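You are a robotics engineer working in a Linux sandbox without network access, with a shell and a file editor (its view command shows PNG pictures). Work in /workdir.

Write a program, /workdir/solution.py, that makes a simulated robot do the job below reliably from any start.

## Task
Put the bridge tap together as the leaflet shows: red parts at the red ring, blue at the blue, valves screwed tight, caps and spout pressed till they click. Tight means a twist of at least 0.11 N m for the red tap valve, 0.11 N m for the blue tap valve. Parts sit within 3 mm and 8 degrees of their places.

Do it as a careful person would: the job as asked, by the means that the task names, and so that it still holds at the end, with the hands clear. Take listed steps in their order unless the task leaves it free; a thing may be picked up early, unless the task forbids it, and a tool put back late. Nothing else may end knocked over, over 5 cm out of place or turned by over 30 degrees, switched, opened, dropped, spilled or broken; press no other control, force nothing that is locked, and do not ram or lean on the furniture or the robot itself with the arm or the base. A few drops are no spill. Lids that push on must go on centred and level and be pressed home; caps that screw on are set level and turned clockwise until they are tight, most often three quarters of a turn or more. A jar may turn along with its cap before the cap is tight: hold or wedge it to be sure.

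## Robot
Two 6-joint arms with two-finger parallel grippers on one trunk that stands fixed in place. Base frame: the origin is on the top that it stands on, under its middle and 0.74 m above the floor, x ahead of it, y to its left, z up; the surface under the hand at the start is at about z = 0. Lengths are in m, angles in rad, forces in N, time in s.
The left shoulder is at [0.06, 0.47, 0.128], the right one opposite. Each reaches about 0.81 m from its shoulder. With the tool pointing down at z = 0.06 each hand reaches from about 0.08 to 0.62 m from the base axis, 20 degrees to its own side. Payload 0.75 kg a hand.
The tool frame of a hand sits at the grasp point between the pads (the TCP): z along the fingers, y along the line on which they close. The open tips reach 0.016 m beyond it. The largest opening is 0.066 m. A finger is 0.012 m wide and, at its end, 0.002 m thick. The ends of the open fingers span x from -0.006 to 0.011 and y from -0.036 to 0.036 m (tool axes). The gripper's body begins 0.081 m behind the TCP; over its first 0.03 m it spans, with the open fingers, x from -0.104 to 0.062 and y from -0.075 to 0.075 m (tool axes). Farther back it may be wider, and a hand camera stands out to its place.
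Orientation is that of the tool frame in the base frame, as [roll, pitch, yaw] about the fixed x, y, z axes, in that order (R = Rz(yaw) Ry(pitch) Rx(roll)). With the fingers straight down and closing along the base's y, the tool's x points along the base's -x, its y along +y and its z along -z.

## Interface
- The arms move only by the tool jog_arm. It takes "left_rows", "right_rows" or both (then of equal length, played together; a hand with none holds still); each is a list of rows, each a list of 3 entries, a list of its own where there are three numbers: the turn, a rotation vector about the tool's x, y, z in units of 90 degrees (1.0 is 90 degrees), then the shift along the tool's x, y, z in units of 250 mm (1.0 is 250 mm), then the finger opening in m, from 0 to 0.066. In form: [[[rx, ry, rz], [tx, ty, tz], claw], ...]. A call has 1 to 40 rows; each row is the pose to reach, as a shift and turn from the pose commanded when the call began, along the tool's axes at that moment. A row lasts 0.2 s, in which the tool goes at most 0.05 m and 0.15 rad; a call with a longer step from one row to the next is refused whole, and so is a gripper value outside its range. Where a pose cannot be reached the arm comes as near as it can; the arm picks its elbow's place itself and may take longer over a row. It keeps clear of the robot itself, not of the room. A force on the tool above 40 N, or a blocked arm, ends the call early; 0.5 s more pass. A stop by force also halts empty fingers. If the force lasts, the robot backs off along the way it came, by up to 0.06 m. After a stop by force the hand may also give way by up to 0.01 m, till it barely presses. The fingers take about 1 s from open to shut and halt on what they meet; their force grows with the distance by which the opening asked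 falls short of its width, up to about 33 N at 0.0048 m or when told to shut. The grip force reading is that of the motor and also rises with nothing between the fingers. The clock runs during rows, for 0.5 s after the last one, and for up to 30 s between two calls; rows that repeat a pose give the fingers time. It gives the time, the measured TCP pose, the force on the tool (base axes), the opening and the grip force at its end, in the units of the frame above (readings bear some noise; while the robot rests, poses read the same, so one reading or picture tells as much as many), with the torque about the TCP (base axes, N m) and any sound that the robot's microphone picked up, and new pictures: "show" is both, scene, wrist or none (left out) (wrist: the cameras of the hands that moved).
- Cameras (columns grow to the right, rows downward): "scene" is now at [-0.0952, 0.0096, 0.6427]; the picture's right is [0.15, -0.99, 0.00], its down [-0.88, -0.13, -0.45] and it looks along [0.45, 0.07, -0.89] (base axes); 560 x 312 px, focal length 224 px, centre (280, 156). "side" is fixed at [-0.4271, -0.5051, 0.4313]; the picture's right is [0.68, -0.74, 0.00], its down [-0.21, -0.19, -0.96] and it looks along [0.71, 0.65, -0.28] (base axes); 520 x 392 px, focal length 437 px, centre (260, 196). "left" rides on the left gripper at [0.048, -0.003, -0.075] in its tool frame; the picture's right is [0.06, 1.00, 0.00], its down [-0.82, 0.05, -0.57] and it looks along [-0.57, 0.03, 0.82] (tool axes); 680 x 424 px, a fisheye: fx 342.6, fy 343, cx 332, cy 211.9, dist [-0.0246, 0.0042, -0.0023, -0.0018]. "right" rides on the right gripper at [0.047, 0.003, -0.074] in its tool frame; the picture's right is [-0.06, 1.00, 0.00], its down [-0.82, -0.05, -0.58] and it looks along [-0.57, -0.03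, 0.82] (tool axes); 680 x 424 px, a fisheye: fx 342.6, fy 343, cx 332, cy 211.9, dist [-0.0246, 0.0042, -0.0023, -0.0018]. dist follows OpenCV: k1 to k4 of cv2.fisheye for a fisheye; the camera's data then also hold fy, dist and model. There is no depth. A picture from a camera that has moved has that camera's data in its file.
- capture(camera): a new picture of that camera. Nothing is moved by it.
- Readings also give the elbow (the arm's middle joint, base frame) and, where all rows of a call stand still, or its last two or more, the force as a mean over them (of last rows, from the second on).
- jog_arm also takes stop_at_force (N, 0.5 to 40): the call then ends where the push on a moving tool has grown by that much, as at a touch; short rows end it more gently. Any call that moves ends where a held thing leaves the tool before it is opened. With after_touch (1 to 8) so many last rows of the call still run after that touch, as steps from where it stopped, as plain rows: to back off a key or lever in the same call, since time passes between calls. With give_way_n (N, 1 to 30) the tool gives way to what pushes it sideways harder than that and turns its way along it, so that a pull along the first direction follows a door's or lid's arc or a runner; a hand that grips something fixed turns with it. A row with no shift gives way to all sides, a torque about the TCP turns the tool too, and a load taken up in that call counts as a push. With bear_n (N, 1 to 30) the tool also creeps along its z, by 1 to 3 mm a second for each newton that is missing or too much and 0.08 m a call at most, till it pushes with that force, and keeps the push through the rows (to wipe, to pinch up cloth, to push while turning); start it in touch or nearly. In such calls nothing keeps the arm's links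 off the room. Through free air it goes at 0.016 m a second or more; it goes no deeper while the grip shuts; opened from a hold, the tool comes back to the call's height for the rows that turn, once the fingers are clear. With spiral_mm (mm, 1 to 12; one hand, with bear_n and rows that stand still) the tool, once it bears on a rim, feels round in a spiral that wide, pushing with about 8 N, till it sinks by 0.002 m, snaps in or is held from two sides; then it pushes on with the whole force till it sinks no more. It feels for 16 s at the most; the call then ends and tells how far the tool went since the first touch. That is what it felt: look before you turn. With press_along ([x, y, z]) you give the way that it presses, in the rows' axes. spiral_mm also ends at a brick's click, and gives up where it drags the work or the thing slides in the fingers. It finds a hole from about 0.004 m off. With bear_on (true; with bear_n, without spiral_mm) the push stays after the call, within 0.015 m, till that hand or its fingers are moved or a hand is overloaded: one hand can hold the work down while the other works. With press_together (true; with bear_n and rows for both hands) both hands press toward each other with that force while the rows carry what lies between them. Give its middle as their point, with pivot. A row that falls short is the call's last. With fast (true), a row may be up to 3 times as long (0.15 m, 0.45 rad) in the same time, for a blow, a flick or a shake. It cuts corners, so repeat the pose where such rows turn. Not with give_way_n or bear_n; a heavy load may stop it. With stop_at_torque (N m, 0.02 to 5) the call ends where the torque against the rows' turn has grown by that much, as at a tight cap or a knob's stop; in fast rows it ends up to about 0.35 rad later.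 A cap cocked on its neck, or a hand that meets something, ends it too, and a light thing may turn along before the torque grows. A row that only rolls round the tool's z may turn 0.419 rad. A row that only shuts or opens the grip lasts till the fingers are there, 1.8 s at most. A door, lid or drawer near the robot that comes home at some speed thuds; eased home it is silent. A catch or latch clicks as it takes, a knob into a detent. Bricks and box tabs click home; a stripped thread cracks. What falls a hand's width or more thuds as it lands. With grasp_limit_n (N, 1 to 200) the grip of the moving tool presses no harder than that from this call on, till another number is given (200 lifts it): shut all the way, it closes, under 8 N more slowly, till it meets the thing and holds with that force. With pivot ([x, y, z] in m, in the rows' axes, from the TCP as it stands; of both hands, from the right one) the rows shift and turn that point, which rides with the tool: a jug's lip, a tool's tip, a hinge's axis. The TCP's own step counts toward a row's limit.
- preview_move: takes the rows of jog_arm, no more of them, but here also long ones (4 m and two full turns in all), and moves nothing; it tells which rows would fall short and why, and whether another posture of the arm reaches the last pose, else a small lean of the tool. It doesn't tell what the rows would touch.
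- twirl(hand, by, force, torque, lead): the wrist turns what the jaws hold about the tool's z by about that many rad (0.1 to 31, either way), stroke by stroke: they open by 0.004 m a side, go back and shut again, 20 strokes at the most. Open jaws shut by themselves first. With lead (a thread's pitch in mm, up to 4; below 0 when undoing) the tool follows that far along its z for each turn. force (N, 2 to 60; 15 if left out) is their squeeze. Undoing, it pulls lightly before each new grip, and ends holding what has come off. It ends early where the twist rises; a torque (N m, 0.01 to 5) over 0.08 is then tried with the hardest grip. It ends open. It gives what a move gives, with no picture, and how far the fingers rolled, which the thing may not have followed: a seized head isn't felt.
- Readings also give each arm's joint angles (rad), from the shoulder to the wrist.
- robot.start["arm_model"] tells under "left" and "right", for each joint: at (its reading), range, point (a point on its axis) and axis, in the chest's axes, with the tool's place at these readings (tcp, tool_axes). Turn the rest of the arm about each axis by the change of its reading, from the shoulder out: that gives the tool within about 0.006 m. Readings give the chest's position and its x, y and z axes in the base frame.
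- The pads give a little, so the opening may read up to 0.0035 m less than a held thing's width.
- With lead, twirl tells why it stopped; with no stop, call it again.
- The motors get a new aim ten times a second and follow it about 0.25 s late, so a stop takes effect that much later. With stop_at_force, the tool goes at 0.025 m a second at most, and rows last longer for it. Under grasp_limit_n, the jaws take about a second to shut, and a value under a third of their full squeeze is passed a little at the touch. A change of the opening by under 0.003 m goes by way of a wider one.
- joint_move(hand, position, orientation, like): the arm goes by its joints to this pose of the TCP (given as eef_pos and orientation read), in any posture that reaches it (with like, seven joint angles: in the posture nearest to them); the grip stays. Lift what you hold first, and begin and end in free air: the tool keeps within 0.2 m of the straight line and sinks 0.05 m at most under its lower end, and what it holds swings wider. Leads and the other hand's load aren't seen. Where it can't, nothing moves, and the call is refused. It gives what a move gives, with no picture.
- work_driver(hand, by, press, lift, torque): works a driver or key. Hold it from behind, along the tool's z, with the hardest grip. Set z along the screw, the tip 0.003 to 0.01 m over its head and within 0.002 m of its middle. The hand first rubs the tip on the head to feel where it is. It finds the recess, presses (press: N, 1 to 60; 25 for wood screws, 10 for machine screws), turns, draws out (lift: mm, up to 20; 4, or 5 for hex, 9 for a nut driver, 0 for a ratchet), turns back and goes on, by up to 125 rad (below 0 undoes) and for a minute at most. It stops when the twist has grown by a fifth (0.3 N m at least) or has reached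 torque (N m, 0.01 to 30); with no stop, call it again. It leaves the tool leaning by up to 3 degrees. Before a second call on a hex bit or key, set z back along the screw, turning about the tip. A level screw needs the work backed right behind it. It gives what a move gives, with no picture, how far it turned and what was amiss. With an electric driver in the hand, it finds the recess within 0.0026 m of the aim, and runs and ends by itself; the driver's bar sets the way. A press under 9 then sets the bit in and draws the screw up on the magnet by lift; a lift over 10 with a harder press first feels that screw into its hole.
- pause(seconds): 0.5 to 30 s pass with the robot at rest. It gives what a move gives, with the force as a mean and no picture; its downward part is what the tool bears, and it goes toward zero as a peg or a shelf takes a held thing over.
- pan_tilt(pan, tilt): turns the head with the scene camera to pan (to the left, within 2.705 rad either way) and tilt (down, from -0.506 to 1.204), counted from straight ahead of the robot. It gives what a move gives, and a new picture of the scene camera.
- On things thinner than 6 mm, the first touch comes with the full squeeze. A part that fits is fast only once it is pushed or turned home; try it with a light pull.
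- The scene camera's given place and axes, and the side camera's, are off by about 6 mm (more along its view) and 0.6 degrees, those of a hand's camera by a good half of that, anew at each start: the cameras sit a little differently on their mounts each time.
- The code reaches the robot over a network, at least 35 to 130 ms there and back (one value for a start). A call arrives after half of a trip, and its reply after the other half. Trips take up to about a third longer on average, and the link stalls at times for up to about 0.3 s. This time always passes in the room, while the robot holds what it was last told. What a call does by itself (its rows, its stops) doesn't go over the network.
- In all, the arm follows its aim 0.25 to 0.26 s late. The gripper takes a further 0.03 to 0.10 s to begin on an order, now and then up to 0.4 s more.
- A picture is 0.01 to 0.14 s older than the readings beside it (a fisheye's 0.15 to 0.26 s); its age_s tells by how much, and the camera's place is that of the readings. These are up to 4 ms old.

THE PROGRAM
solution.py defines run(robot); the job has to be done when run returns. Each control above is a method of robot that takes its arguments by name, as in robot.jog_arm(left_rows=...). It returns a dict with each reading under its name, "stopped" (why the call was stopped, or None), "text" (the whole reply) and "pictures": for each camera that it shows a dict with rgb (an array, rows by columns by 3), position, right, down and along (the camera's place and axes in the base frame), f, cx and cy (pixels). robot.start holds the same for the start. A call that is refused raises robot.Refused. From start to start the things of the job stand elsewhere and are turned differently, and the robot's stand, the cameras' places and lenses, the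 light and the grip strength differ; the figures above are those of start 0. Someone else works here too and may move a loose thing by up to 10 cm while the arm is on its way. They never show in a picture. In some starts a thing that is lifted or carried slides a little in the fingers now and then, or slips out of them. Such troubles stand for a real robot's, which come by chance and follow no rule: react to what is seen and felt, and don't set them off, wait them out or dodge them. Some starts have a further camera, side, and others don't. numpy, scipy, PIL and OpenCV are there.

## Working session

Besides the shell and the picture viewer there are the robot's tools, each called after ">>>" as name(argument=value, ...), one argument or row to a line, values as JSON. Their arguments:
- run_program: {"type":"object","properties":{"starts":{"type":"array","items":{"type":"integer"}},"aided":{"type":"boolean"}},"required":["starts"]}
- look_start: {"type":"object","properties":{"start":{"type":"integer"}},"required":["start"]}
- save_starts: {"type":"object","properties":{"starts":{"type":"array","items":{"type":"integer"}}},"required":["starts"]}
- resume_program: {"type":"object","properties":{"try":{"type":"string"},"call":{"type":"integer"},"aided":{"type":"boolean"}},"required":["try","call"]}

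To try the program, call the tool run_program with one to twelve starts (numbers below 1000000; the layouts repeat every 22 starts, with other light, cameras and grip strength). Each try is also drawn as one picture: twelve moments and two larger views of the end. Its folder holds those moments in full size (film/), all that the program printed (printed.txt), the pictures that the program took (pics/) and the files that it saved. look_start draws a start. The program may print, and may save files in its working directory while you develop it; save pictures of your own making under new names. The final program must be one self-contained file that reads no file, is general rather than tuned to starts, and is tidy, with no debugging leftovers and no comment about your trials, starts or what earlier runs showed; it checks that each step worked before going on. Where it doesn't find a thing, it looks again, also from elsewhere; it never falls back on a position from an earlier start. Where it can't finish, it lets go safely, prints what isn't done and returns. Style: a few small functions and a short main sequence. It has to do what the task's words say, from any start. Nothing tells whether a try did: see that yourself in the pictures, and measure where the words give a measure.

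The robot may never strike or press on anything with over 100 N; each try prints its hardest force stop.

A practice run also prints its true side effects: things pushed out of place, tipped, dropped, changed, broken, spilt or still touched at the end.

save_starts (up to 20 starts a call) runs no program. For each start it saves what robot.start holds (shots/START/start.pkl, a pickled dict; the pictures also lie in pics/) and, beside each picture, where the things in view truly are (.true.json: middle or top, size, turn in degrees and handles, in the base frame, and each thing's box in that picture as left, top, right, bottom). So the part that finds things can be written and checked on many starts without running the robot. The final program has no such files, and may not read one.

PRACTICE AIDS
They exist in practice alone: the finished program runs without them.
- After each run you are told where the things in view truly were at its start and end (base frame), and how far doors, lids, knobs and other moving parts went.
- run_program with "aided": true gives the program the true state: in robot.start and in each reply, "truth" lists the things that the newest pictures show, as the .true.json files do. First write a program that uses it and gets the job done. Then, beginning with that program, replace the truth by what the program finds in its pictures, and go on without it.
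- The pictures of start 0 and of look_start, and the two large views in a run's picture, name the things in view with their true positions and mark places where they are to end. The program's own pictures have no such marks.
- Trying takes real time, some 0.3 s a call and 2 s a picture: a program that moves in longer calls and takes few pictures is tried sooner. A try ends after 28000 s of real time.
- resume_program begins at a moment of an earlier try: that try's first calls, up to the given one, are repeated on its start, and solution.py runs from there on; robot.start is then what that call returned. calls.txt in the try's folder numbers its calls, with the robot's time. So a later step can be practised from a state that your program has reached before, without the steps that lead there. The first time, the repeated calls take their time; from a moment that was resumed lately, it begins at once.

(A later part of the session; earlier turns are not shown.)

View /workdir/runs/049_start175/film.png

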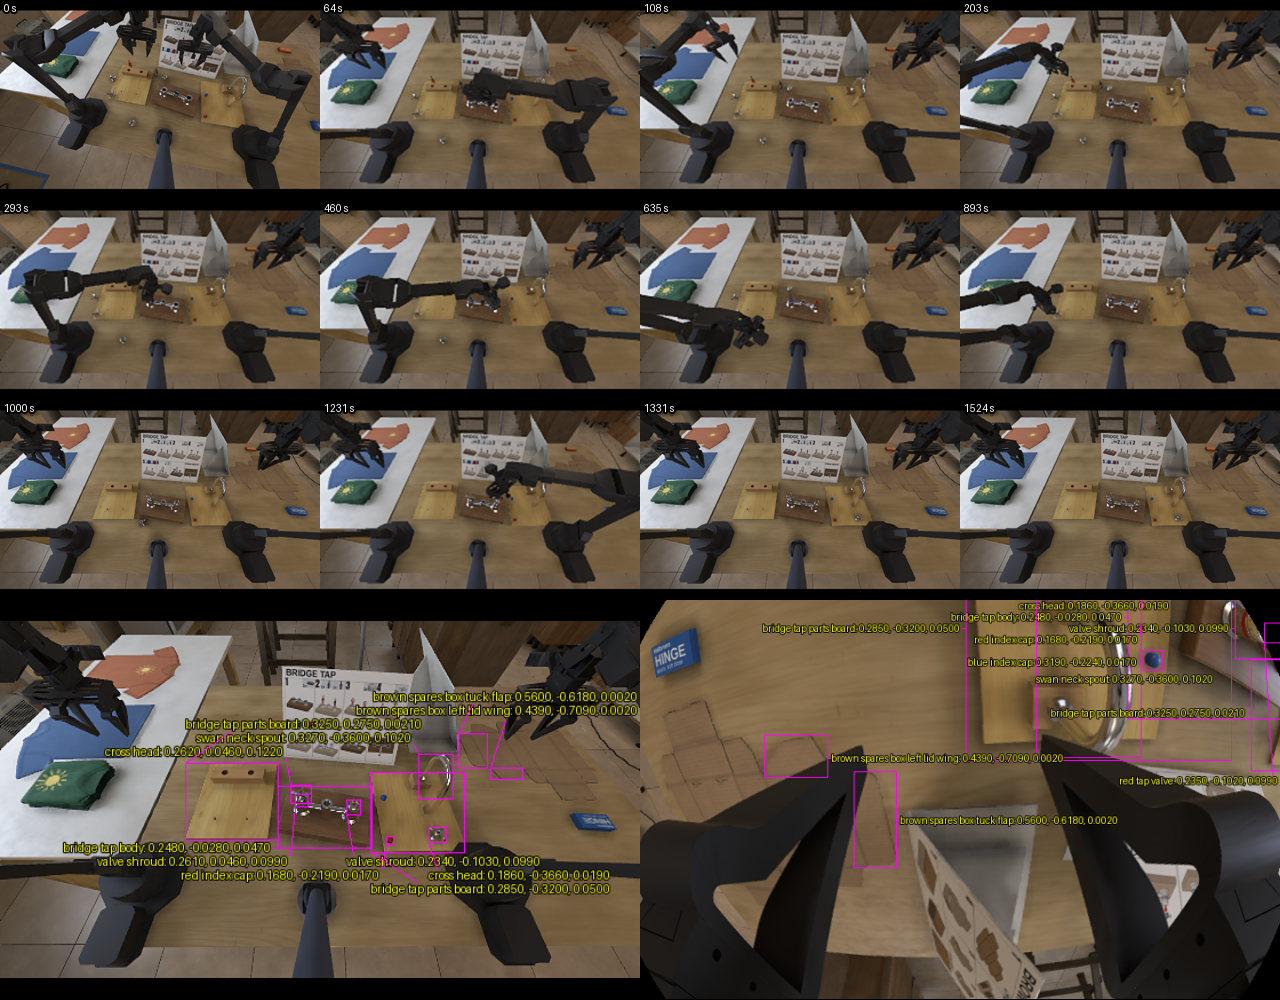

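```bash
cd /workdir; cat src/70_work.py
```

```text
# ---------------------------------------------------------------- taking and moving parts

def rests(bench, shape, turns):
    """Poses in which a shape, turned in one of some ways, can be left on a free level spot."""
    turns = frame(-apply(turns, [shape.middle])[:, 0]) @ turns
    turns = raised(turns, -apply(turns, shape.cloud)[..., 2].min(1))
    poses = products(frame(lattice((0.1, -0.35, 0.005), (0.45, 0.5, 0.005), 0.035)), turns)
    gaps = bench.obstacles(-1).query(apply(poses, shape.cloud[::11]), distance_upper_bound=0.03)[0].min(1)
    return poses[np.argsort(np.random.default_rng(0).random(len(poses)) * MM - np.minimum(gaps, 0.03))[:150]]


def lying(kind):
    """The ways to leave a part: upright, or on its side, from where it may drop onto its foot."""
    return products(about("z", circle(12)), about("y", DEG * np.array([-90, 90] if kind is SPOUTS else [0, 80, 90])))


def grasp_costs(bench, part, poses, floor=0.0):
    """For each arm, each of some poses of a part and each grasp, how hard it is to take or leave the part so."""
    kind = part.kind
    itself, hand = KDTree(kind.shape.cloud), hand_cloud(kind.opening)
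    own = [cramp(itself, backed(kind.grasps, way), hand, -1) for way in (0, 0.025, 0.05)]
    bench.parts.remove(part)
    costs = [bench.costs(arm, kind, poses[:, None] @ kind.grasps, floor) for arm in bench.arms]
    bench.parts.append(part)
    return costs + np.max(own, 0)


def seat_costs(bench, kind):
    """The spout may go in pointing elsewhere, at the cost of turning it afterwards, which needs room."""
    if kind is not SPOUTS:
        return np.zeros(len(kind.seats))
    angles = bearing(kind.seats[:, :, 0])
    sweep = apply(bench.body @ SOCKET @ about("z", np.outer(angles, np.linspace(0.1, 1, 10))), SPOUT.tubes[-1].grid[-2])
    return (angles != 0) * (6 + abs(angles) + 30 * (bench.obstacles().query(sweep)[0].min((1, 2)) < 0.008))


def plan(bench, part, place):
    """The cost, arm and grasp of the best way to bring a part to a place; and a pose to leave it in first, or None."""
    kind = part.kind
    take = grasp_costs(bench, part, part.pose[None], part.cloud[:, 2].min())
    seats = bench.body @ place @ kind.seats
    put = grasp_costs(bench, part, seats) + seat_costs(bench, kind)[:, None]
    tipped = products(raised(seats, kind.lift), kind.grasps, about("y", [-0.11, 0.11]))  # it may tip so far in the grip
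    put += 12 * np.isinf([arm.effort(tipped) for arm in bench.arms]).reshape(*put.shape, 2).any(-1)
    put = put.min(1, keepdims=True)
    put += (kind.tilts / (0.35 if kind is HEADS else 0.6)) ** 2 + bench.variety(put.shape)
    total, stops, detour = take + put, [None], 25 if kind is SPOUTS else 10
    if total.min() > detour + 6:
        stops += list(rests(bench, kind.shape, lying(kind)))
        between = grasp_costs(bench, part, np.array(stops[1:]), 0.005)
        onward = (between + put).min((0, 2), keepdims=True).clip(0, 30) + 3 * lean(np.array(stops[1:]))[:, None]
        total = np.concatenate([total, detour + take + between + onward / 2], 1)
    arm, stop, grasp = np.unravel_index(total.argmin(), total.shape)
    return total.min(), part, bench.arms[arm], kind.grasps[grasp], stops[stop]


def take_hold(bench, arm, part, grasp):
    """Takes a last look at a part and grips it. Gives the tool's goal."""
    kind = part.kind
    arm.claw = kind.opening
    bench.travel(arm, backed(part.pose @ grasp, 0.05))
    fit = Fit([arm.look()], kind.shape, part.pose, (3, 3, 1.5, 0.5, 0.5, 2), frame(part.middle))
    grip = fit.pose @ grasp
    arm.shunned.append(grip)
    if fit.quality < 0.28:
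        raise Trouble(f"the {kind.name} is no longer where it was")
    arm.line(backed(grip, 0.025))
    arm.correct()
    arm.line(grip, 0.012)
    if arm.bears(9):
        grip = raised(grip, min(arm.lag[2], 0.004))
        arm.line(grip)
    elif length(arm.lag) > 0.0025:
        arm.correct()
        arm.line(grip)
    if length(arm.lag) > 0.007 or abs(arm.grip(0) - kind.width) > 0.0045:
        raise Trouble(f"the fingers did not close well on the {kind.name}")
    arm.shunned.pop()
    arm.load = dataclasses.replace(part, pose=inverse(arm.pose) @ fit.pose, felt=True)
    arm.load.pose[1, 3] -= apply(arm.load.pose, origin(grasp))[1]
    return grip


def take(bench, arm, part, grasp):
    """Makes a part the arm's load. Gives the tool's goal."""
    try:
        grip = take_hold(bench, arm, part, grasp)
    except Trouble:
        bench.distrust(part)
        raise
    bench.parts.remove(part)
    return grip


def pick(bench, arm, part, grasp):
    arm.line(raised(take(bench, arm, part, grasp), part.kind.lift), 0.007)
    if part.kind is not SPOUTS:
        arm.look_at_load((2, 0.7, 1.5, 1, 2.5, 2))


def let_go(arm):
    """Opens the fingers a little and draws the hand back. Gives the part that was held, where it was left."""
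    part, arm.load = arm.load and dataclasses.replace(arm.load, pose=arm.pose @ arm.load.pose), None
    arm.grip(min(arm.reading("grip_width") + 0.016, OPEN))
    arm.goal, arm.trim = arm.joints, np.zeros(3)
    with contextlib.suppress(Trouble):
        arm.line(backed(arm.pose, 0.05), 0.012)
    return part


def lower(arm, goal, end, force, step=0.003):
    """Goes down in steps to a height over a goal, or till the load bears with some force or clicks.

    Gives how far off the goal the load has landed.
    """
    landing = arm.miss(goal)
    for height in np.r_[np.arange(origin(arm.forward(arm.goal) - goal)[2] - step, end + MM, -step), end]:
        arm.line(raised(goal, height), 0.003)
        landing = arm.miss(goal) if arm.miss(goal)[2] < landing[2] - MM else landing
        if arm.load.fast or arm.bears(force):
            break
    return np.r_[landing[:2], arm.miss(goal)[2]]


def set_down(bench, arm, rest):
    """Leaves the load on the bench and notes how it has come to lie."""
    goal = rest @ inverse(arm.load.pose)
    bench.travel(arm, raised(goal, 0.03))
    arm.line(raised(goal, 0.011), 0.006)
    lower(arm, goal, -0.015, 7)
    inspect(bench, examine(bench, np.minimum(let_go(arm).middle, (1, 1, 0.04))))


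# ---------------------------------------------------------------- putting parts on

AT_SOCKET = raised(SOCKET, 0.015), 0.15, 1.0
SQUARE = {HEADS: 4.5 * DEG, SPOUTS: 2.5 * DEG}  # how far the parts that are not round may be turned off their seats


def see_body(bench, view, spot):
    """The body's pose as a view of a spot on it has it."""
    fit = Fit([view], bench.tap, bench.body, (4, 4, 1, 0.5, 0.5, 1), bench.body @ spot)
    if fit.quality < 0.22:
        bench.body_seen = False
        raise Trouble("the tap's body is no longer where it was")
    return fit.pose


def views_of_tap(bench, arm, stances):
    """Views of spots on the tap, each from a distance and slant, with the cameras' poses in the body's frame."""
    views = []
    for spot, *stance in stances:
        views.append(bench.look_at(arm, origin(bench.body @ spot), views, *stance))
    bench.doubt[18:, 18:] += np.diag([0.002, 0.002, 0.015]) ** 2  # the work on the body shifts it a little
    bench.body_seen = False
    for view, (spot, *_) in zip(views, stances):
        seen = best_fit([view], bench.tap, bench.body, (3, 3, 2, 0.7, 0.7, 1.5), bench.body @ spot)
        if seen.quality > 0.33:
            bench.learn(arm, seen)
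            bench.body_seen = True
        view.pose, view.play = inverse(seen.pose) @ view.pose, 0.25
    if not bench.body_seen:
        raise Trouble("the tap's body is no longer where it was")
    return views


def sight(bench, arm, seat):
    """Brings the load near its seat, so that the hand's camera sees both. Gives the tool's pose that would seat it."""
    kind, goal = arm.load.kind, bench.body @ seat @ inverse(arm.load.pose)
    top = raised(seat, kind.lift - 0.016)
    shifts = np.outer(np.arange(-0.04, 0.12, 0.008), unit(np.cross(UP, goal[:3, 1])))
    poses = products(frame(shifts), raised(goal, kind.lift + np.array([0, 0.02, 0.04])))
    costs = arm.effort(poses) + cramp(bench.obstacles(), poses, arm.cloud, 0) + length(origin(poses - goal)) / 0.04
    bench.travel(arm, poses[np.argmin(costs + abs(origin(inverse(poses) @ bench.body @ top)[:, 0] - 0.034) / 0.008)])
    goal = see_body(bench, arm.look_at_load((1, 0.5, 1, 0.7, 1.5, 1)), top) @ seat @ inverse(arm.load.pose)
    if arm.miss(goal)[2] < kind.lift - 0.01:
        arm.line(raised(arm.pose, kind.lift - arm.miss(goal)[2]))
    arm.line(raised(goal, max(arm.miss(goal)[2], kind.lift) - 0.002))
    arm.correct(0.5)
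    return goal


def watch(bench, arm):
    """The other hand's camera measures where the held spout is. Gives its pose in the body's frame."""
    views = views_of_tap(bench, bench.other(arm), [AT_SOCKET] * 2)
    tool = inverse(bench.body) @ arm.pose
    guess, *swung = tool @ about("y", np.array([0, -0.25, 0.25, -0.5, 0.5])) @ arm.load.pose
    fit = best_fit(views, SPOUT, guess, (4, 3, 4, 2, 3, 2), tool, swung)
    if fit.quality < SEEN:
        raise Trouble("the spout does not sit right in the fingers")
    arm.load.pose = inverse(tool) @ fit.pose
    return fit.pose


def sight_spout(bench, arm, seat):
    """The spout hides its socket from the hand that holds it, so it is brought down under the other hand's eye."""
    goal = bench.body @ seat @ inverse(arm.load.pose)
    if length(origin(arm.pose - goal)) > SPOUTS.lift:
        bench.travel(arm, raised(goal, SPOUTS.lift))
    for _ in range(4):
        miss = difference(watch(bench, arm), raised(seat, SPOUTS.entry + 0.012))
        goal = bench.body @ seat @ inverse(arm.load.pose)
        if length(miss[:3]) < 0.008 and length(miss[3:]) < 3 * DEG:
            break
        arm.line(raised(goal, max(miss[2], 0) + SPOUTS.entry + 0.015), 0.008)
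        arm.line(raised(goal, SPOUTS.entry + 0.012), 0.008)
    return goal


def best_seat(bench, arm, place):
    kind = arm.load.kind
    goals = bench.body @ place @ kind.seats @ inverse(arm.load.pose)
    costs = bench.costs(arm, kind, goals) + seat_costs(bench, kind) + 0.3 * length(difference(goals, arm.pose))
    if costs.min() > 40:
        raise Trouble(f"the {kind.name} can't be put on as it is held")
    return place @ kind.seats[costs.argmin()]


def press(arm, goal, askew):
    """Presses the load home, unless a click would lock it askew. Gives the height over the goal at which it stays."""
    end, force = (-0.006, 10) if not arm.load.kind.clicks else (0.004, 7) if askew else (-0.025, 22)
    return lower(arm, goal, end, force, 0.004)[2]


def catch(misses):
    """The chance that a part goes in when it lands so far beside its seat."""
    return np.exp(-(length(misses[..., :2]) / 0.0018) ** 4)


def thread_on(bench, arm, seat):
    """Lowers the load onto its seat. If it meets a rim, it is lifted and tried where the way in is then most likely."""
    kind = arm.load.kind
    offsets = bench.random.normal(size=(600, 3)) * (0.0025, 0.0025, 0)
    chances, drift, rim = np.ones(len(offsets)), 0, -np.inf if kind.clicks else 0.012
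    for attempt in range(14):
        offset = offsets[np.argmax(catch(offsets - offsets[:, None]) @ chances)] * (attempt > 0) - drift
        goal = frame(offset) @ (sight_spout if kind is SPOUTS else sight)(bench, arm, seat)
        for gap in (0.011, 0.007):
            arm.line(raised(goal, kind.entry + gap), 0.006)
            arm.correct(0.6)
        landing = offset + lower(arm, goal, kind.entry - 0.015, 8)
        chances = chances ** 0.97 * (1 - 0.85 * catch(offsets - landing))
        drift, rim = (drift + landing - offset) * (0.5, 0.5, 0), max(rim, min(landing[2], 0.007))
        sunk = landing[2] < kind.entry - 0.005 and not arm.load.fast
        if sunk and (kind is not SPOUTS or is_in(watch(bench, arm), seat, kind)):
            bench.park()
            askew = kind is SPOUTS and abs(difference(arm.pose @ arm.load.pose, bench.body)[5]) > SQUARE[kind]
            height = press(arm, goal, askew)
            if kind is SPOUTS or height < rim - 0.004:
                return
        if arm.load.fast:
            return
        arm.line(raised(goal, kind.entry + 0.014), 0.008)
    raise Trouble(f"the {kind.name} does not go on")


def bring(bench, kind, colour, place):
    """Puts a part on its place on the body, by way of new grips where one won't do."""
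    for _ in range(5):
        ways = [plan(bench, part, place) for part in find(bench, kind, colour, place)]
        cost, part, arm, grasp, rest = min(ways, key=lambda way: way[0])
        if cost > 70:
            bench.distrust(part)
            raise Trouble(f"no hand can take the {kind.name} as it lies")
        pick(bench, arm, part, grasp)
        if rest is None:
            thread_on(bench, arm, best_seat(bench, arm, place))
            bench.parts.append(let_go(arm))
            return bench.parts[-1]
        set_down(bench, arm, rest)
    raise Trouble(f"the {kind.name} can't be got into a good grip")


# ---------------------------------------------------------------- making parts fast

STROKE, TIGHT = 2 * np.pi / 3, 0.11


def reach_hexagon(bench, hexagon):
    """Brings open fingers down around a valve, so that they have room for a stroke. Gives the arm."""
    starts = pointing(origin(bench.body @ hexagon), circle(24))
    strokes = starts[:, None] @ about("z", np.linspace(0, STROKE + 0.3, 9))
    costs = np.array([bench.costs(arm, VALVES, strokes).max(1) for arm in bench.arms])
    if not np.isfinite(costs.min()):
        raise Trouble("no hand reaches the valve from above")
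    arm, start = bench.arms[costs.min(1).argmin()], starts[costs.min(0).argmin()]
    arm.claw = VALVES.opening
    bench.travel(arm, raised(start, 0.05))
    start[:3, 3] = origin(see_body(bench, arm.look(), hexagon) @ hexagon)
    arm.line(raised(start, 0.02))
    arm.correct()
    arm.line(start, 0.01)
    return arm


def turn(arm, angle, pace, torque):
    """Turns the hand clockwise. Tells whether it met that torque on the way."""
    angles = np.linspace(0, angle, int(angle / pace) + 1)[1:]
    arm.follow(arm.goal + np.outer(angles, np.eye(6)[5]), stop_at_torque=torque)
    return "torque" in (arm.reply["stopped"] or "")


def centre_of_turn(poses):
    """Where the middle lines of the pads cross at two poses. Turning about any other point would drag the tap along."""
    return np.linalg.solve(poses[:, :2, 1], dot(poses[:, :2, 1], poses[:, :2, 3]))


def screw_tight(bench, valve, place):
    """Turns a valve by its hexagon, a third of a turn at a time, till it twice takes well over the twist asked for."""
    for height in (0.027, 0.023, 0.022):
        arm = reach_hexagon(bench, raised(place, height))
        start = arm.forward(arm.goal)
        for _ in range(13):
            if abs(arm.grip(0) - VALVES.width) > 0.0025:
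                break
            before = arm.pose
            valve.fast = turn(arm, STROKE, 0.13, 1.4 * TIGHT) and turn(arm, 0.3, 0.03, 1.8 * TIGHT)
            if not arm.sure:
                break
            start[:2, 3] = centre_of_turn(np.array([before, arm.pose]))
            arm.grip(VALVES.opening)
            arm.follow(arm.paced([arm.goal, arm.solve(start)]))
        let_go(arm)
        if valve.fast:
            return


def adjust(bench, part, seat):
    """Grips a part on its place, rights it, turns it toward its seat as far as one grip allows and presses it home."""
    kind, shares = part.kind, np.linspace(0, 1, 9)
    angle = difference(bench.body @ seat, part.pose)[5]
    costs = np.maximum.accumulate(grasp_costs(bench, part, part.pose @ about("z", shares * angle)), 1)
    costs += ((shares < 1) * (28 - 20 * shares))[:, None] + (kind.tilts / 0.6) ** 2
    index, stop, grasp = np.unravel_index(costs.argmin(), costs.shape)
    if costs.min() > 50:
        raise Trouble(f"no hand can take the {kind.name} where it sits")
    arm, grasp = bench.arms[index], kind.grasps[grasp]
    turns = about("z", eased(abs(angle) / 0.06) * shares[stop] * angle)
    way = upright(take(bench, arm, part, grasp) @ inverse(grasp)) @ turns @ grasp
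    free = raised(way, 0.01 * (kind is SPOUTS))  # clear of its catch
    for pull in (0, 0.004, 0.008):
        arm.line(raised(free[0], pull), 0.004)
        if kind is not SPOUTS or not arm.load.fast:
            break
    if arm.follow(arm.solve(free), stop_at_torque=0.3):
        press(arm, raised(way[-1], origin(bench.body @ seat - part.pose)[2]), shares[stop] < 1)
    bench.parts.append(dataclasses.replace(let_go(arm), pose=upright(part.pose) @ turns[-1]))
    return bench.parts[-1]


def measure(bench, part, seats):
    """Looks from two sides at a part on the tap. Gives the nearest of some seats and how far the part is off it."""
    arm, shape = min(bench.arms, key=lambda arm: length(origin(arm.pose) - part.middle)), part.kind.shape
    guess = seats[0] @ about("z", bearing((inverse(bench.body @ seats[0]) @ part.pose)[:, 0]))
    stances = [(guess @ frame(shape.middle), 0.09 + shape.size / 2, 0.5)] * 2
    if shape is SPOUT:
        stances = [AT_SOCKET, (guess @ ARCH[20], 0.09, 0.3), AT_SOCKET]
    fit = best_fit(views_of_tap(bench, arm, stances), shape, guess, (0.7, 0.7, 2.5, 1.5, 1.5, 5))
    if fit.quality < 0.25 or origin(fit.pose - guess)[2] < -0.006:
        bench.distrust(part)
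        raise Trouble(f"the {part.kind.name} is not seen on the tap")
    part.pose, misses = bench.body @ fit.pose, difference(fit.pose, seats)
    return seats[length(misses).argmin()], misses[length(misses).argmin()]


def install(bench, kind, colour, place):
    """Brings a part to its place, makes it fast, and checks that it sits right."""
    seats = raised(place, -0.006 * (kind is VALVES)) @ kind.seats[:1 if kind is SPOUTS else None]
    bench.mount((kind, colour))
    part = find(bench, kind, colour, place)[0]
    for attempt in range(7):
        if attempt == 4 and kind is not VALVES or not is_in(part.pose, bench.body @ seats[0], kind):
            part = bring(bench, kind, colour, place)
        if kind is VALVES:
            screw_tight(bench, part, place)
        seat, miss = measure(bench, part, seats)
        aligned = kind not in SQUARE or abs(miss[5]) < SQUARE[kind] + attempt * DEG / 4
        if aligned and miss[2] < 0.004 and (part.felt if kind in (SHROUDS, HEADS) else part.fast):
            part.pose = bench.body @ seat @ about("z", miss[5])
            return bench.mount((kind, colour), part)
        if kind is not VALVES and is_in(part.pose, bench.body @ seat, kind):
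            part = adjust(bench, part, seat if kind in SQUARE else seat @ about("z", miss[5]))
    bench.distrust(part)
    raise Trouble(f"the {kind.name} does not sit right on the tap")


# ---------------------------------------------------------------- the job

def unload(bench, arm):
    """Leaves the load in a seat that it has got into, or else on the bench."""
    load, kind, pose = arm.load, arm.load.kind, arm.pose @ arm.load.pose
    seats = [bench.body @ place @ kind.seats[0] for *_, place in STEPS]
    seat = min(seats, key=lambda seat: length(origin(seat - pose)))
    if arm.shut:  # it is lost, and may have dropped into the seat
        load.pose, load.felt = inverse(arm.pose) @ raised(pose, origin(seat - pose)[2]), False
    if is_in(arm.pose @ load.pose, seat, kind):
        bench.parts.append(let_go(arm))
    elif arm.shut:
        let_go(arm)
    else:
        poses = rests(bench, kind.shape, np.r_[lying(kind), pointing((0, 0, 0), circle(6), (0, 0.4)) @ load.pose])
        costs = bench.costs(arm, kind, poses @ inverse(load.pose), 0.005)
        unsteady = 1 - (abs(poses[:, 2, 0]) if kind is SPOUTS else poses[:, 2, 2])
        set_down(bench, arm, poses[np.argmin(costs + 10 * np.sqrt(abs(unsteady)))])


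def recover(bench):
    """Frees the hands."""
    for arm in bench.arms:
        if arm.load:
            unload(bench, arm)
        elif arm.claw < OPEN and not np.allclose(arm.goal, PARKED):
            let_go(arm)


def persist(bench, step, *details):
    """Does a step; after trouble it frees the hands, looks the bench over and tries again. Tells whether it worked."""
    for bench.failures in range(8):
        try:
            if bench.failures:
                recover(bench)
                survey(bench)
            step(bench, *details)
            return True
        except Exception as trouble:  # whatever went wrong, the hands must still be freed
            print(f"Trouble: {trouble}.")
    return False


STEPS = [(kind, colour, post) for kind in KINDS[:4] for colour, post in POSTS.items()] + [(SPOUTS, "middle", SOCKET)]
STEPS += [step for step in STEPS if step[0] is HEADS]  # a touch can turn a head, so both are checked again


def run(robot):
    bench = Bench(robot)
    get_ready(bench)
    left = list(itertools.dropwhile(lambda step: persist(bench, install, *step), STEPS))
    persist(bench, recover)
    persist(bench, Bench.park)
    names = dict.fromkeys(f"{colour} {kind.name}" for kind, colour, _ in left)
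    print("Not done: " + ", ".join(names) if left else "The tap is together.")
```

```bash
cd /workdir; cat src/40_arm.py src/50_bench.py
```

```text
# ---------------------------------------------------------------- the arms

UPPER_ARM, FOREARM, HAND, CRANK = 0.30585, 0.3, 0.1997, 0.19595
SHOULDERS = {"left": np.array([0.06, 0.47, 0.128]), "right": np.array([0.06, -0.47, 0.128])}
LOWEST, HIGHEST = np.array([(-2.9, 2.9), (-1.7, 1.17), (0.55, 3.0), (-2.1, 2.1), (0.2, 2.1), (-2.95, 2.95)]).T
PARKED = np.array([0, -0.31, 1.65, 0, 1.8, 0])
OPEN = 0.066


def eased(rows):
    """Shares of a way that takes so many rows at full pace, with a slow start and end."""
    steps = np.r_[0.3, np.ones(int(rows)), 0.5, 0.2, 0.05]
    return np.cumsum(steps) / steps.sum()


class Arm:
    """One arm. Its poses and joints are true ones: the readings plus the joints' offsets and the shoulder's shift."""

    def __init__(self, robot, name, errors):
        self.robot, self.name, self.reply = robot, name, robot.start
        self.shoulder = SHOULDERS[name]
        self.offsets, self.shift, self.slack, self.trim = errors[:6], errors[6:], np.zeros(3), np.zeros(3)
        self.aim, self.sure, self.goal, self.claw = self.read_pose, False, self.joints, OPEN
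        self.given_mount = self.mount = inverse(self.read_pose) @ camera_pose(robot.start["pictures"][name])
        self.load, self.shunned = None, []

    def forward(self, joints):
        waist, lift, bend, twist, pitch, roll = np.moveaxis(joints, -1, 0)
        return (frame(self.shoulder + self.shift) @ about("z", waist) @ about("y", lift + CRANK) @ frame(UPPER_ARM * UP)
                @ about("y", bend - CRANK) @ frame(FOREARM * UP)
                @ about("z", twist) @ about("y", pitch) @ about("z", roll) @ frame(HAND * UP))

    def solve(self, pose):
        """The joints for a pose; where it is too far, those of the stretched arm."""
        wrist = origin(pose) - HAND * pose[..., :3, 2] - self.shoulder - self.shift
        stretch = (length(wrist) ** 2 - UPPER_ARM ** 2 - FOREARM ** 2) / (2 * UPPER_ARM * FOREARM)
        bend = np.arccos(np.clip(stretch, -1, 1))
        lift = (np.arctan2(length(wrist[..., :2]), wrist[..., 2])
                - np.arctan2(FOREARM * np.sin(bend), UPPER_ARM + FOREARM * np.cos(bend)))
        hand = about("y", -lift - bend) @ about("z", -bearing(wrist)) @ pose
        return np.stack([bearing(wrist), lift - CRANK, bend + CRANK, bearing(hand[..., 2]), lean(hand),
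                         np.arctan2(hand[..., 2, 1], -hand[..., 2, 0])], -1)

    def effort(self, poses):
        """How awkward poses are: endless beyond the joints' ranges, high where the arm is stretched or has failed."""
        joints = self.solve(poses)
        _, _, bend, twist, _, roll = np.moveaxis(joints, -1, 0)
        effort = (np.maximum(1.5 - bend, 0) / 0.4) ** 2 + 0.5 * twist ** 2 + 0.05 * roll ** 2
        for pose in self.shunned:
            effort += 12 * np.exp(-length(difference(poses, pose) / np.repeat([0.03, 0.4], 3)) ** 2)
        play = np.minimum(joints - LOWEST, HIGHEST - joints).min(-1)
        return np.where(play > 0, effort + 8 * np.maximum(1 - play / 0.18, 0) ** 2, np.inf)

    def reading(self, what):
        return self.reply[f"{self.name}_{what}"]

    @property
    def read_pose(self):
        return frame(self.reading("eef_pos"), Rotation.from_euler("xyz", self.reading("orientation")).as_rotvec())

    @property
    def joints(self):
        return self.solve(frame(self.shift) @ self.read_pose) + self.offsets

    @property
    def pose(self):
        return self.forward(self.joints)

    @property
    def lag(self):
        return self.miss(self.forward(self.goal))

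    def miss(self, goal):
        """How far the tool, or else the foot of its load, is off where a pose of the tool would have it."""
        return origin((self.pose - goal) @ (self.load.pose if self.load else np.eye(4)))

    def bears(self, force):
        """Whether something under the hand holds it back with more than that force."""
        return self.lag[2] > 0.002 and self.reading("force")[2] > force

    @property
    def cloud(self):
        return np.r_[hand_cloud(self.load.kind.width), self.load.cloud[::5]] if self.load else hand_cloud(self.claw)

    @property
    def bulk(self):
        """Points around the hand, its load and the forearm, as far as the other arm has to keep off."""
        waist, lift = self.joints[:2]
        elbow = self.shoulder + apply(about("z", waist) @ about("y", lift + CRANK), UPPER_ARM * UP)
        forearm = polyline([origin(backed(self.pose, HAND)), elbow], 0.02)
        shell = unit(lattice((-1, -1, -1), (1, 1, 1), 1))[:, None]
        return np.concatenate([*(apply(self.pose, self.cloud[::2]) + 0.025 * shell), *(forearm + 0.065 * shell)])

    def aim_for(self, joints):
        """What to ask for, so that weight and friction leave the arm there. slack is how the big joints last turned."""
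        out = UPPER_ARM * np.sin(joints[1] + CRANK) + FOREARM * np.sin(joints[1] + joints[2])
        sag = 1e-3 * (np.array([0, 43 * out, 8]) - self.slack * (1.2, 31 * out, 7))
        return frame(self.trim - self.shift) @ self.forward(joints - self.offsets - np.r_[sag, 0, 0, 0])

    def follow(self, path, **options):
        """Goes through joint values. Tells whether nothing stopped it."""
        aims = [self.aim]
        for joints in path:
            self.slack = np.clip(self.slack + (joints - self.goal)[:3] / 0.002, -1, 1)
            self.goal = joints
            step = difference(self.aim_for(joints), aims[-1])
            count = int(max(length(step[:3]) / 0.047, length(step[3:]) / 0.145)) + 1
            aims.extend(nudged(aims[-1], np.outer(np.arange(1, count + 1) / count, step)))
        for first in range(0, len(aims) - 1, 40):
            rows = [[(step[3:] / (np.pi / 2)).tolist(), (step[:3] / 0.25).tolist(), float(self.claw)]
                    for step in difference(np.array(aims[first + 1:first + 41]), aims[first])]
            self.reply = self.robot.jog_arm(**{f"{self.name}_rows": rows}, **options)
            if self.load and (sounds := re.findall("snap|click|pop", self.reply["text"])):
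                self.load.fast = sounds[-1] != "pop"
            if self.reply["stopped"] or "out of reach" in self.reply["text"]:
                self.aim, self.sure, self.goal, self.trim = self.read_pose, False, self.joints, np.zeros(3)
                return False
        self.aim = aims[-1]
        return True

    def line(self, pose, pace=0.02):
        """Goes straight to a pose, at most pace a row."""
        start = self.forward(self.goal)
        step = difference(pose, start)
        shares = eased(max(length(step[:3]) / pace, length(step[3:]) / 0.1))
        arrived = self.follow(self.solve(nudged(start, np.outer(shares, step))))
        self.check_load()
        if not arrived:
            raise Trouble(f"the {self.name} hand was held up")

    def levelled(self, path):
        """A path of joint values with the wrist turned, as far as it goes, so that the load is not tipped."""
        poses = self.forward(path)
        ups = poses[:, 2, :3]
        wanted = unit(np.linspace(ups[0], ups[-1], len(ups)))
        turns = unit(np.cross(wanted, ups)) * np.arctan2(length(np.cross(wanted, ups)), dot(wanted, ups))[:, None]
        joints = self.solve(backed(backed(poses, HAND) @ frame(turn=turns), -HAND))
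        return np.clip(path + wrapped(joints - path), np.minimum(path, LOWEST), np.maximum(path, HIGHEST))

    def paced(self, corners):
        """Joint values along legs between some, a row apart."""
        path = polyline(corners, 0.05)
        if self.load and self.load.kind is SPOUTS:
            path = self.levelled(path)
        steps = difference(self.forward(path[1:]), self.forward(path[:-1]))
        pace = 0.025 if self.load else 0.04
        rows = np.r_[0, np.cumsum(np.maximum(length(steps[:, :3]) / pace, length(steps[:, 3:]) / 0.13))]
        return np.transpose([np.interp(eased(rows[-1]) * rows[-1], rows, joint) for joint in path.T])

    def correct(self, share=0.7):
        """In free air: from the next move on, makes up for what the tool has come to rest beside its goal."""
        self.trim = self.trim - np.multiply(share, self.lag)

    def reset(self):
        """In free air: gives the robot an aim that is known, if it takes one there."""
        self.goal, self.slack, self.trim = self.joints, np.zeros(3), np.zeros(3)
        aim = self.aim_for(self.goal)
        with contextlib.suppress(self.robot.Refused):
            self.reply = self.robot.joint_move(hand=self.name, position=origin(aim).tolist(),
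                                               like=list(self.reading("joint angles")),
                                               orientation=Rotation.from_matrix(aim[:3, :3]).as_euler("xyz").tolist())
            self.aim, self.sure = aim, True

    def grip(self, opening):
        self.claw = opening
        self.follow([self.goal])
        return self.reading("grip_width")

    @property
    def shut(self):
        return self.reading("grip_width") < 0.004

    def check_load(self):
        if self.load and self.shut:
            raise Trouble(f"the {self.load.kind.name} has left the fingers")

    def look(self):
        """A new view of the hand's camera, without the fingers."""
        picture = self.robot.capture(camera=self.name)["pictures"][self.name]
        readings = self.solve(frame(self.shift) @ camera_pose(picture) @ inverse(self.given_mount))
        tool = self.forward(readings + self.offsets)
        view = View(picture, tool @ self.mount)
        view.readings, view.tool = readings, tool
        for side in (1, -1):
            corners = view.pixels(apply(tool, (FINGER_COVER + (0, self.reading("grip_width") / 2, 0)) * (1, side, 1)))
            view.hide(cv2.fillPoly(np.zeros(view.free.shape, np.uint8), [corners.astype(np.int32)], 1))
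        return view

    def look_at_load(self, spread):
        """Measures how the load sits in the fingers. Gives the view, without the load."""
        view, shape = self.look(), self.load.kind.shape
        guess, *slid = raised(view.tool @ self.load.pose, -np.arange(0, shape.size / 2 + MM, 0.01))
        fit = best_fit([view], shape, guess, spread, view.tool @ frame(0.01 * UP), slid)
        if fit.quality < SEEN:
            raise Trouble(f"the {self.load.kind.name} does not sit right in the fingers")
        self.load.pose = inverse(view.tool) @ fit.pose
        view.hide(view.painted(shape, fit.pose))
        return view

    def find_mount(self):
        """Measures where the camera sits on the hand by the outline of the open fingers."""
        view = View(self.robot.capture(camera=self.name)["pictures"][self.name], self.given_mount)
        fit = Fit([view], Fingers(self.reading("grip_width")), np.eye(4), (3, 3, 4, 0.3, 0.3, 0.3))
        self.mount = inverse(fit.pose) @ self.given_mount


# ---------------------------------------------------------------- the bench

BASE_PROFILE = MM * polyline([(117, 0, 0), (117, 0, 82), (65, 0, 82), (65, 0, 145)], 8)
ARM_BASE = apply(about("z", circle(120)), BASE_PROFILE).reshape(-1, 3)
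MAST = MM * np.r_[lattice((-30, -30, 0), (30, 30, 650), 12), lattice((-45, -45, 0), (45, 45, 60), 12)]
ROBOT = np.concatenate([MAST] + [ARM_BASE + shoulder * (1, 1, 0) for shoulder in SHOULDERS.values()])


def on_table(x, y, yaw):
    return frame([x, y, 0], yaw * UP)


def cramp(obstacles, poses, cloud, floor):
    """For each pose, a cost that grows as a hand nears the obstacles or the floor, and leaps where it would touch."""
    points = apply(poses, cloud)
    gaps = np.minimum(obstacles.query(points, distance_upper_bound=0.035)[0], points[..., 2] - floor + 0.007)
    room = gaps - 0.003 - 0.06 * length(cloud[:, ::2] - (0.003, 0.016))
    return 4 * np.maximum(1 - room.min(-1) / 0.009, 0) ** 2 + 20 * (room < 0).sum(-1) ** 0.25


class Bench:
    """The robot and what is known of the table. A Kalman filter holds the arms' errors and the body's place."""

    def __init__(self, robot):
        self.robot = robot
        self.state = np.zeros(21)
        self.doubt = np.diag(np.r_[[0.015, 0.02, 0.02, 0.05, 0.05, 0.05, 0.004, 0.002, 0.005] * 2, 0, 0, 0] ** 2)
        self.arms = [Arm(robot, "left", self.state[:9]), Arm(robot, "right", self.state[9:18])]
        self.tap, self.mounted, self.parts, self.fixtures = BODY, {}, [], {}
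        self.walls, self.body_seen = np.zeros((0, 3)), False
        self.random, self.failures = np.random.default_rng(0), 0

    @property
    def body(self):
        return on_table(*self.state[18:])

    def guess_body(self, pose):
        self.state[18:] = *origin(pose)[:2], bearing(pose[:, 0])
        self.doubt[18:], self.doubt[:, 18:] = 0, 0
        self.doubt[18:, 18:] = np.diag([0.01, 0.01, 0.04]) ** 2

    def learn(self, arm, fit):
        """Takes in a sighting of the body."""
        view, first = fit.views[0], 9 * self.arms.index(arm)
        seen = inverse(view.tool) @ fit.pose

        def mismatch(state):
            tool = frame(state[first + 6:first + 9] - arm.shift) @ arm.forward(view.readings + state[first:first + 6])
            return difference(tool @ seen, on_table(*state[18:]))

        noise = fit.doubt + np.diag(np.repeat([0.7 * MM, 0.25 * DEG], 3) ** 2)
        state = self.state
        for _ in range(3):
            effect = np.transpose([mismatch(state + step) - mismatch(state) for step in 1e-5 * np.eye(21)]) / 1e-5
            gain = self.doubt @ effect.T @ np.linalg.inv(effect @ self.doubt @ effect.T + noise)
            state = self.state - gain @ (mismatch(state) + effect @ (self.state - state))
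        self.state[:] = state
        self.doubt -= gain @ effect @ self.doubt

    def mount(self, step, part=None):
        """Makes a part on the body a piece of the tap. The one that was so for this step counts as loose again."""
        if earlier := self.mounted.pop(step, None):
            self.parts.append(dataclasses.replace(earlier, pose=self.body @ earlier.pose))
        if part:
            self.parts.remove(part)
            self.mounted[step] = dataclasses.replace(part, pose=inverse(self.body) @ part.pose)
        tubes = [tube.moved(piece.pose) for piece in self.mounted.values() for tube in piece.kind.shape.tubes]
        self.tap = Shape(BODY.tubes + tubes, BODY.boxes)

    def distrust(self, part):
        """Forgets a part that was not met as it should be. One that had been felt there gets another chance."""
        if not part.felt:
            self.parts.remove(part)
        part.felt = False

    def variety(self, shape):
        """Random costs that grow with the failures, so that a choice which has failed is not made over and over."""
        return 2 * min(self.failures, 3) * self.random.random(shape)

    def other(self, arm):
        return self.arms[arm is self.arms[0]]

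    def nearest_arm(self, place):
        return min(self.arms, key=lambda arm: length(place - arm.shoulder))

    def obstacles(self, above=0.016, arms=()):
        clouds = [apply(pose, shape.cloud) for shape, pose in {**self.fixtures, self.tap: self.body}.items()]
        clouds += [part.cloud for part in self.parts] + [self.walls, ROBOT] + [arm.bulk for arm in arms]
        points = np.concatenate(clouds)
        return KDTree(points[points[:, 2] > above])

    def costs(self, arm, kind, poses, floor=0.0):
        """How hard it is for an arm to take or leave a part with its tool at these poses."""
        distinct, index = np.unique(poses.round(6).reshape(-1, 4, 4) + 0, axis=0, return_inverse=True)
        stations = [distinct, raised(distinct, kind.lift), backed(distinct, 0.05)]
        costs = np.mean([arm.effort(station) for station in stations], 0)
        hand, obstacles = hand_cloud(kind.opening), self.obstacles(max(floor + 0.004, 0.016))
        costs[apply(distinct, hand[::7])[..., 2].min(-1) < floor - 0.005] = np.inf
        able = np.isfinite(costs)
        costs[able] += np.max([cramp(obstacles, station[able], hand, floor) for station in stations], 0)
        return costs[index].reshape(poses.shape[:-2])

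    def route(self, arm, joints):
        """The shortest of some ways over the things that keeps well clear of them."""
        def exits(end):
            back = arm.solve(backed(arm.forward(end), 0.06))
            rises = np.outer((0.07, 0.15, 0.3, 0.6), np.eye(6)[1])
            return [[end]] + [[end, start, start - rise] for start in (end, back) for rise in rises]

        paths = sorted((arm.paced(out + back[::-1]) for out in exits(arm.goal) for back in exits(joints)), key=len)
        obstacles, cloud, costs = self.obstacles(arms=[self.other(arm)]), arm.cloud, []
        for path in paths:
            poses = arm.forward(polyline(path, 0.03))
            near_end = np.min([length(difference(poses, end) * np.repeat([1, 0.1], 3)) for end in poses[[0, -1]]], 0)
            sunk = raised(poses, -np.minimum(near_end / 4, 0.012))
            tightness = cramp(obstacles, sunk, cloud, 0.01) * np.minimum(near_end / 0.02, 1)
            costs.append(tightness.max() + 0.05 * len(path))
            if min(costs) <= 0.05 * len(path):
                break
        return paths[np.argmin(costs)]

    def go(self, arm, joints):
        for _ in range(3):
            if not arm.sure:
                arm.reset()
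            arm.trim = np.zeros(3)
            arrived = arm.follow(self.route(arm, joints))
            arm.check_load()
            if arrived and arm.sure:
                return
        arm.shunned.append(arm.forward(joints))
        raise Trouble(f"the {arm.name} hand does not get where it should")

    def park(self, but=None):
        for arm in self.arms:
            if arm is not but and not arm.load and not np.allclose(arm.goal, PARKED):
                self.go(arm, PARKED)

    def travel(self, arm, pose):
        self.park(but=arm)
        self.go(arm, arm.solve(pose))

    def look_at(self, arm, place, earlier=(), distance=0.12, slant=0.5):
        """A view of a place by an empty hand, from another side than the earlier views."""
        self.park(but=arm)
        stations = backed(frame([0.02, 0, 0]), distance + np.arange(4) * 0.035)
        poses = products(pointing(place, circle(20), np.arange(-1, 5) / 4), stations)
        rays, obstacles = origin(poses @ arm.mount) - place, self.obstacles(arms=[self.other(arm)])
        hand = np.r_[hand_cloud(OPEN), hand_cloud(0.02)]
        costs = arm.effort(poses) + 2 * cramp(obstacles, raised(poses, -0.01), hand, 0.09)
        costs += length(rays) / 0.03 + ((np.arccos(unit(rays)[:, 2]) - slant) / 0.25) ** 2
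        costs += 8 * (obstacles.query(place + np.multiply.outer(np.linspace(0.3, 1, 20), rays))[0].min(0) < 0.018)
        costs += self.variety(len(poses))
        for view in earlier:
            costs += 25 * np.maximum(1 - length(unit(rays) - unit(origin(view.pose) - place)) / 0.85, 0) ** 2
        if not np.isfinite(costs.min()):
            raise Trouble("a place is out of the hands' sight")
        arm.claw = OPEN
        self.travel(arm, poses[costs.argmin()])
        return arm.look()

    def look_twice(self, arm, place, *stance):
        first = self.look_at(arm, place, (), *stance)
        return [first, self.look_at(arm, place, [first], *stance)]
```

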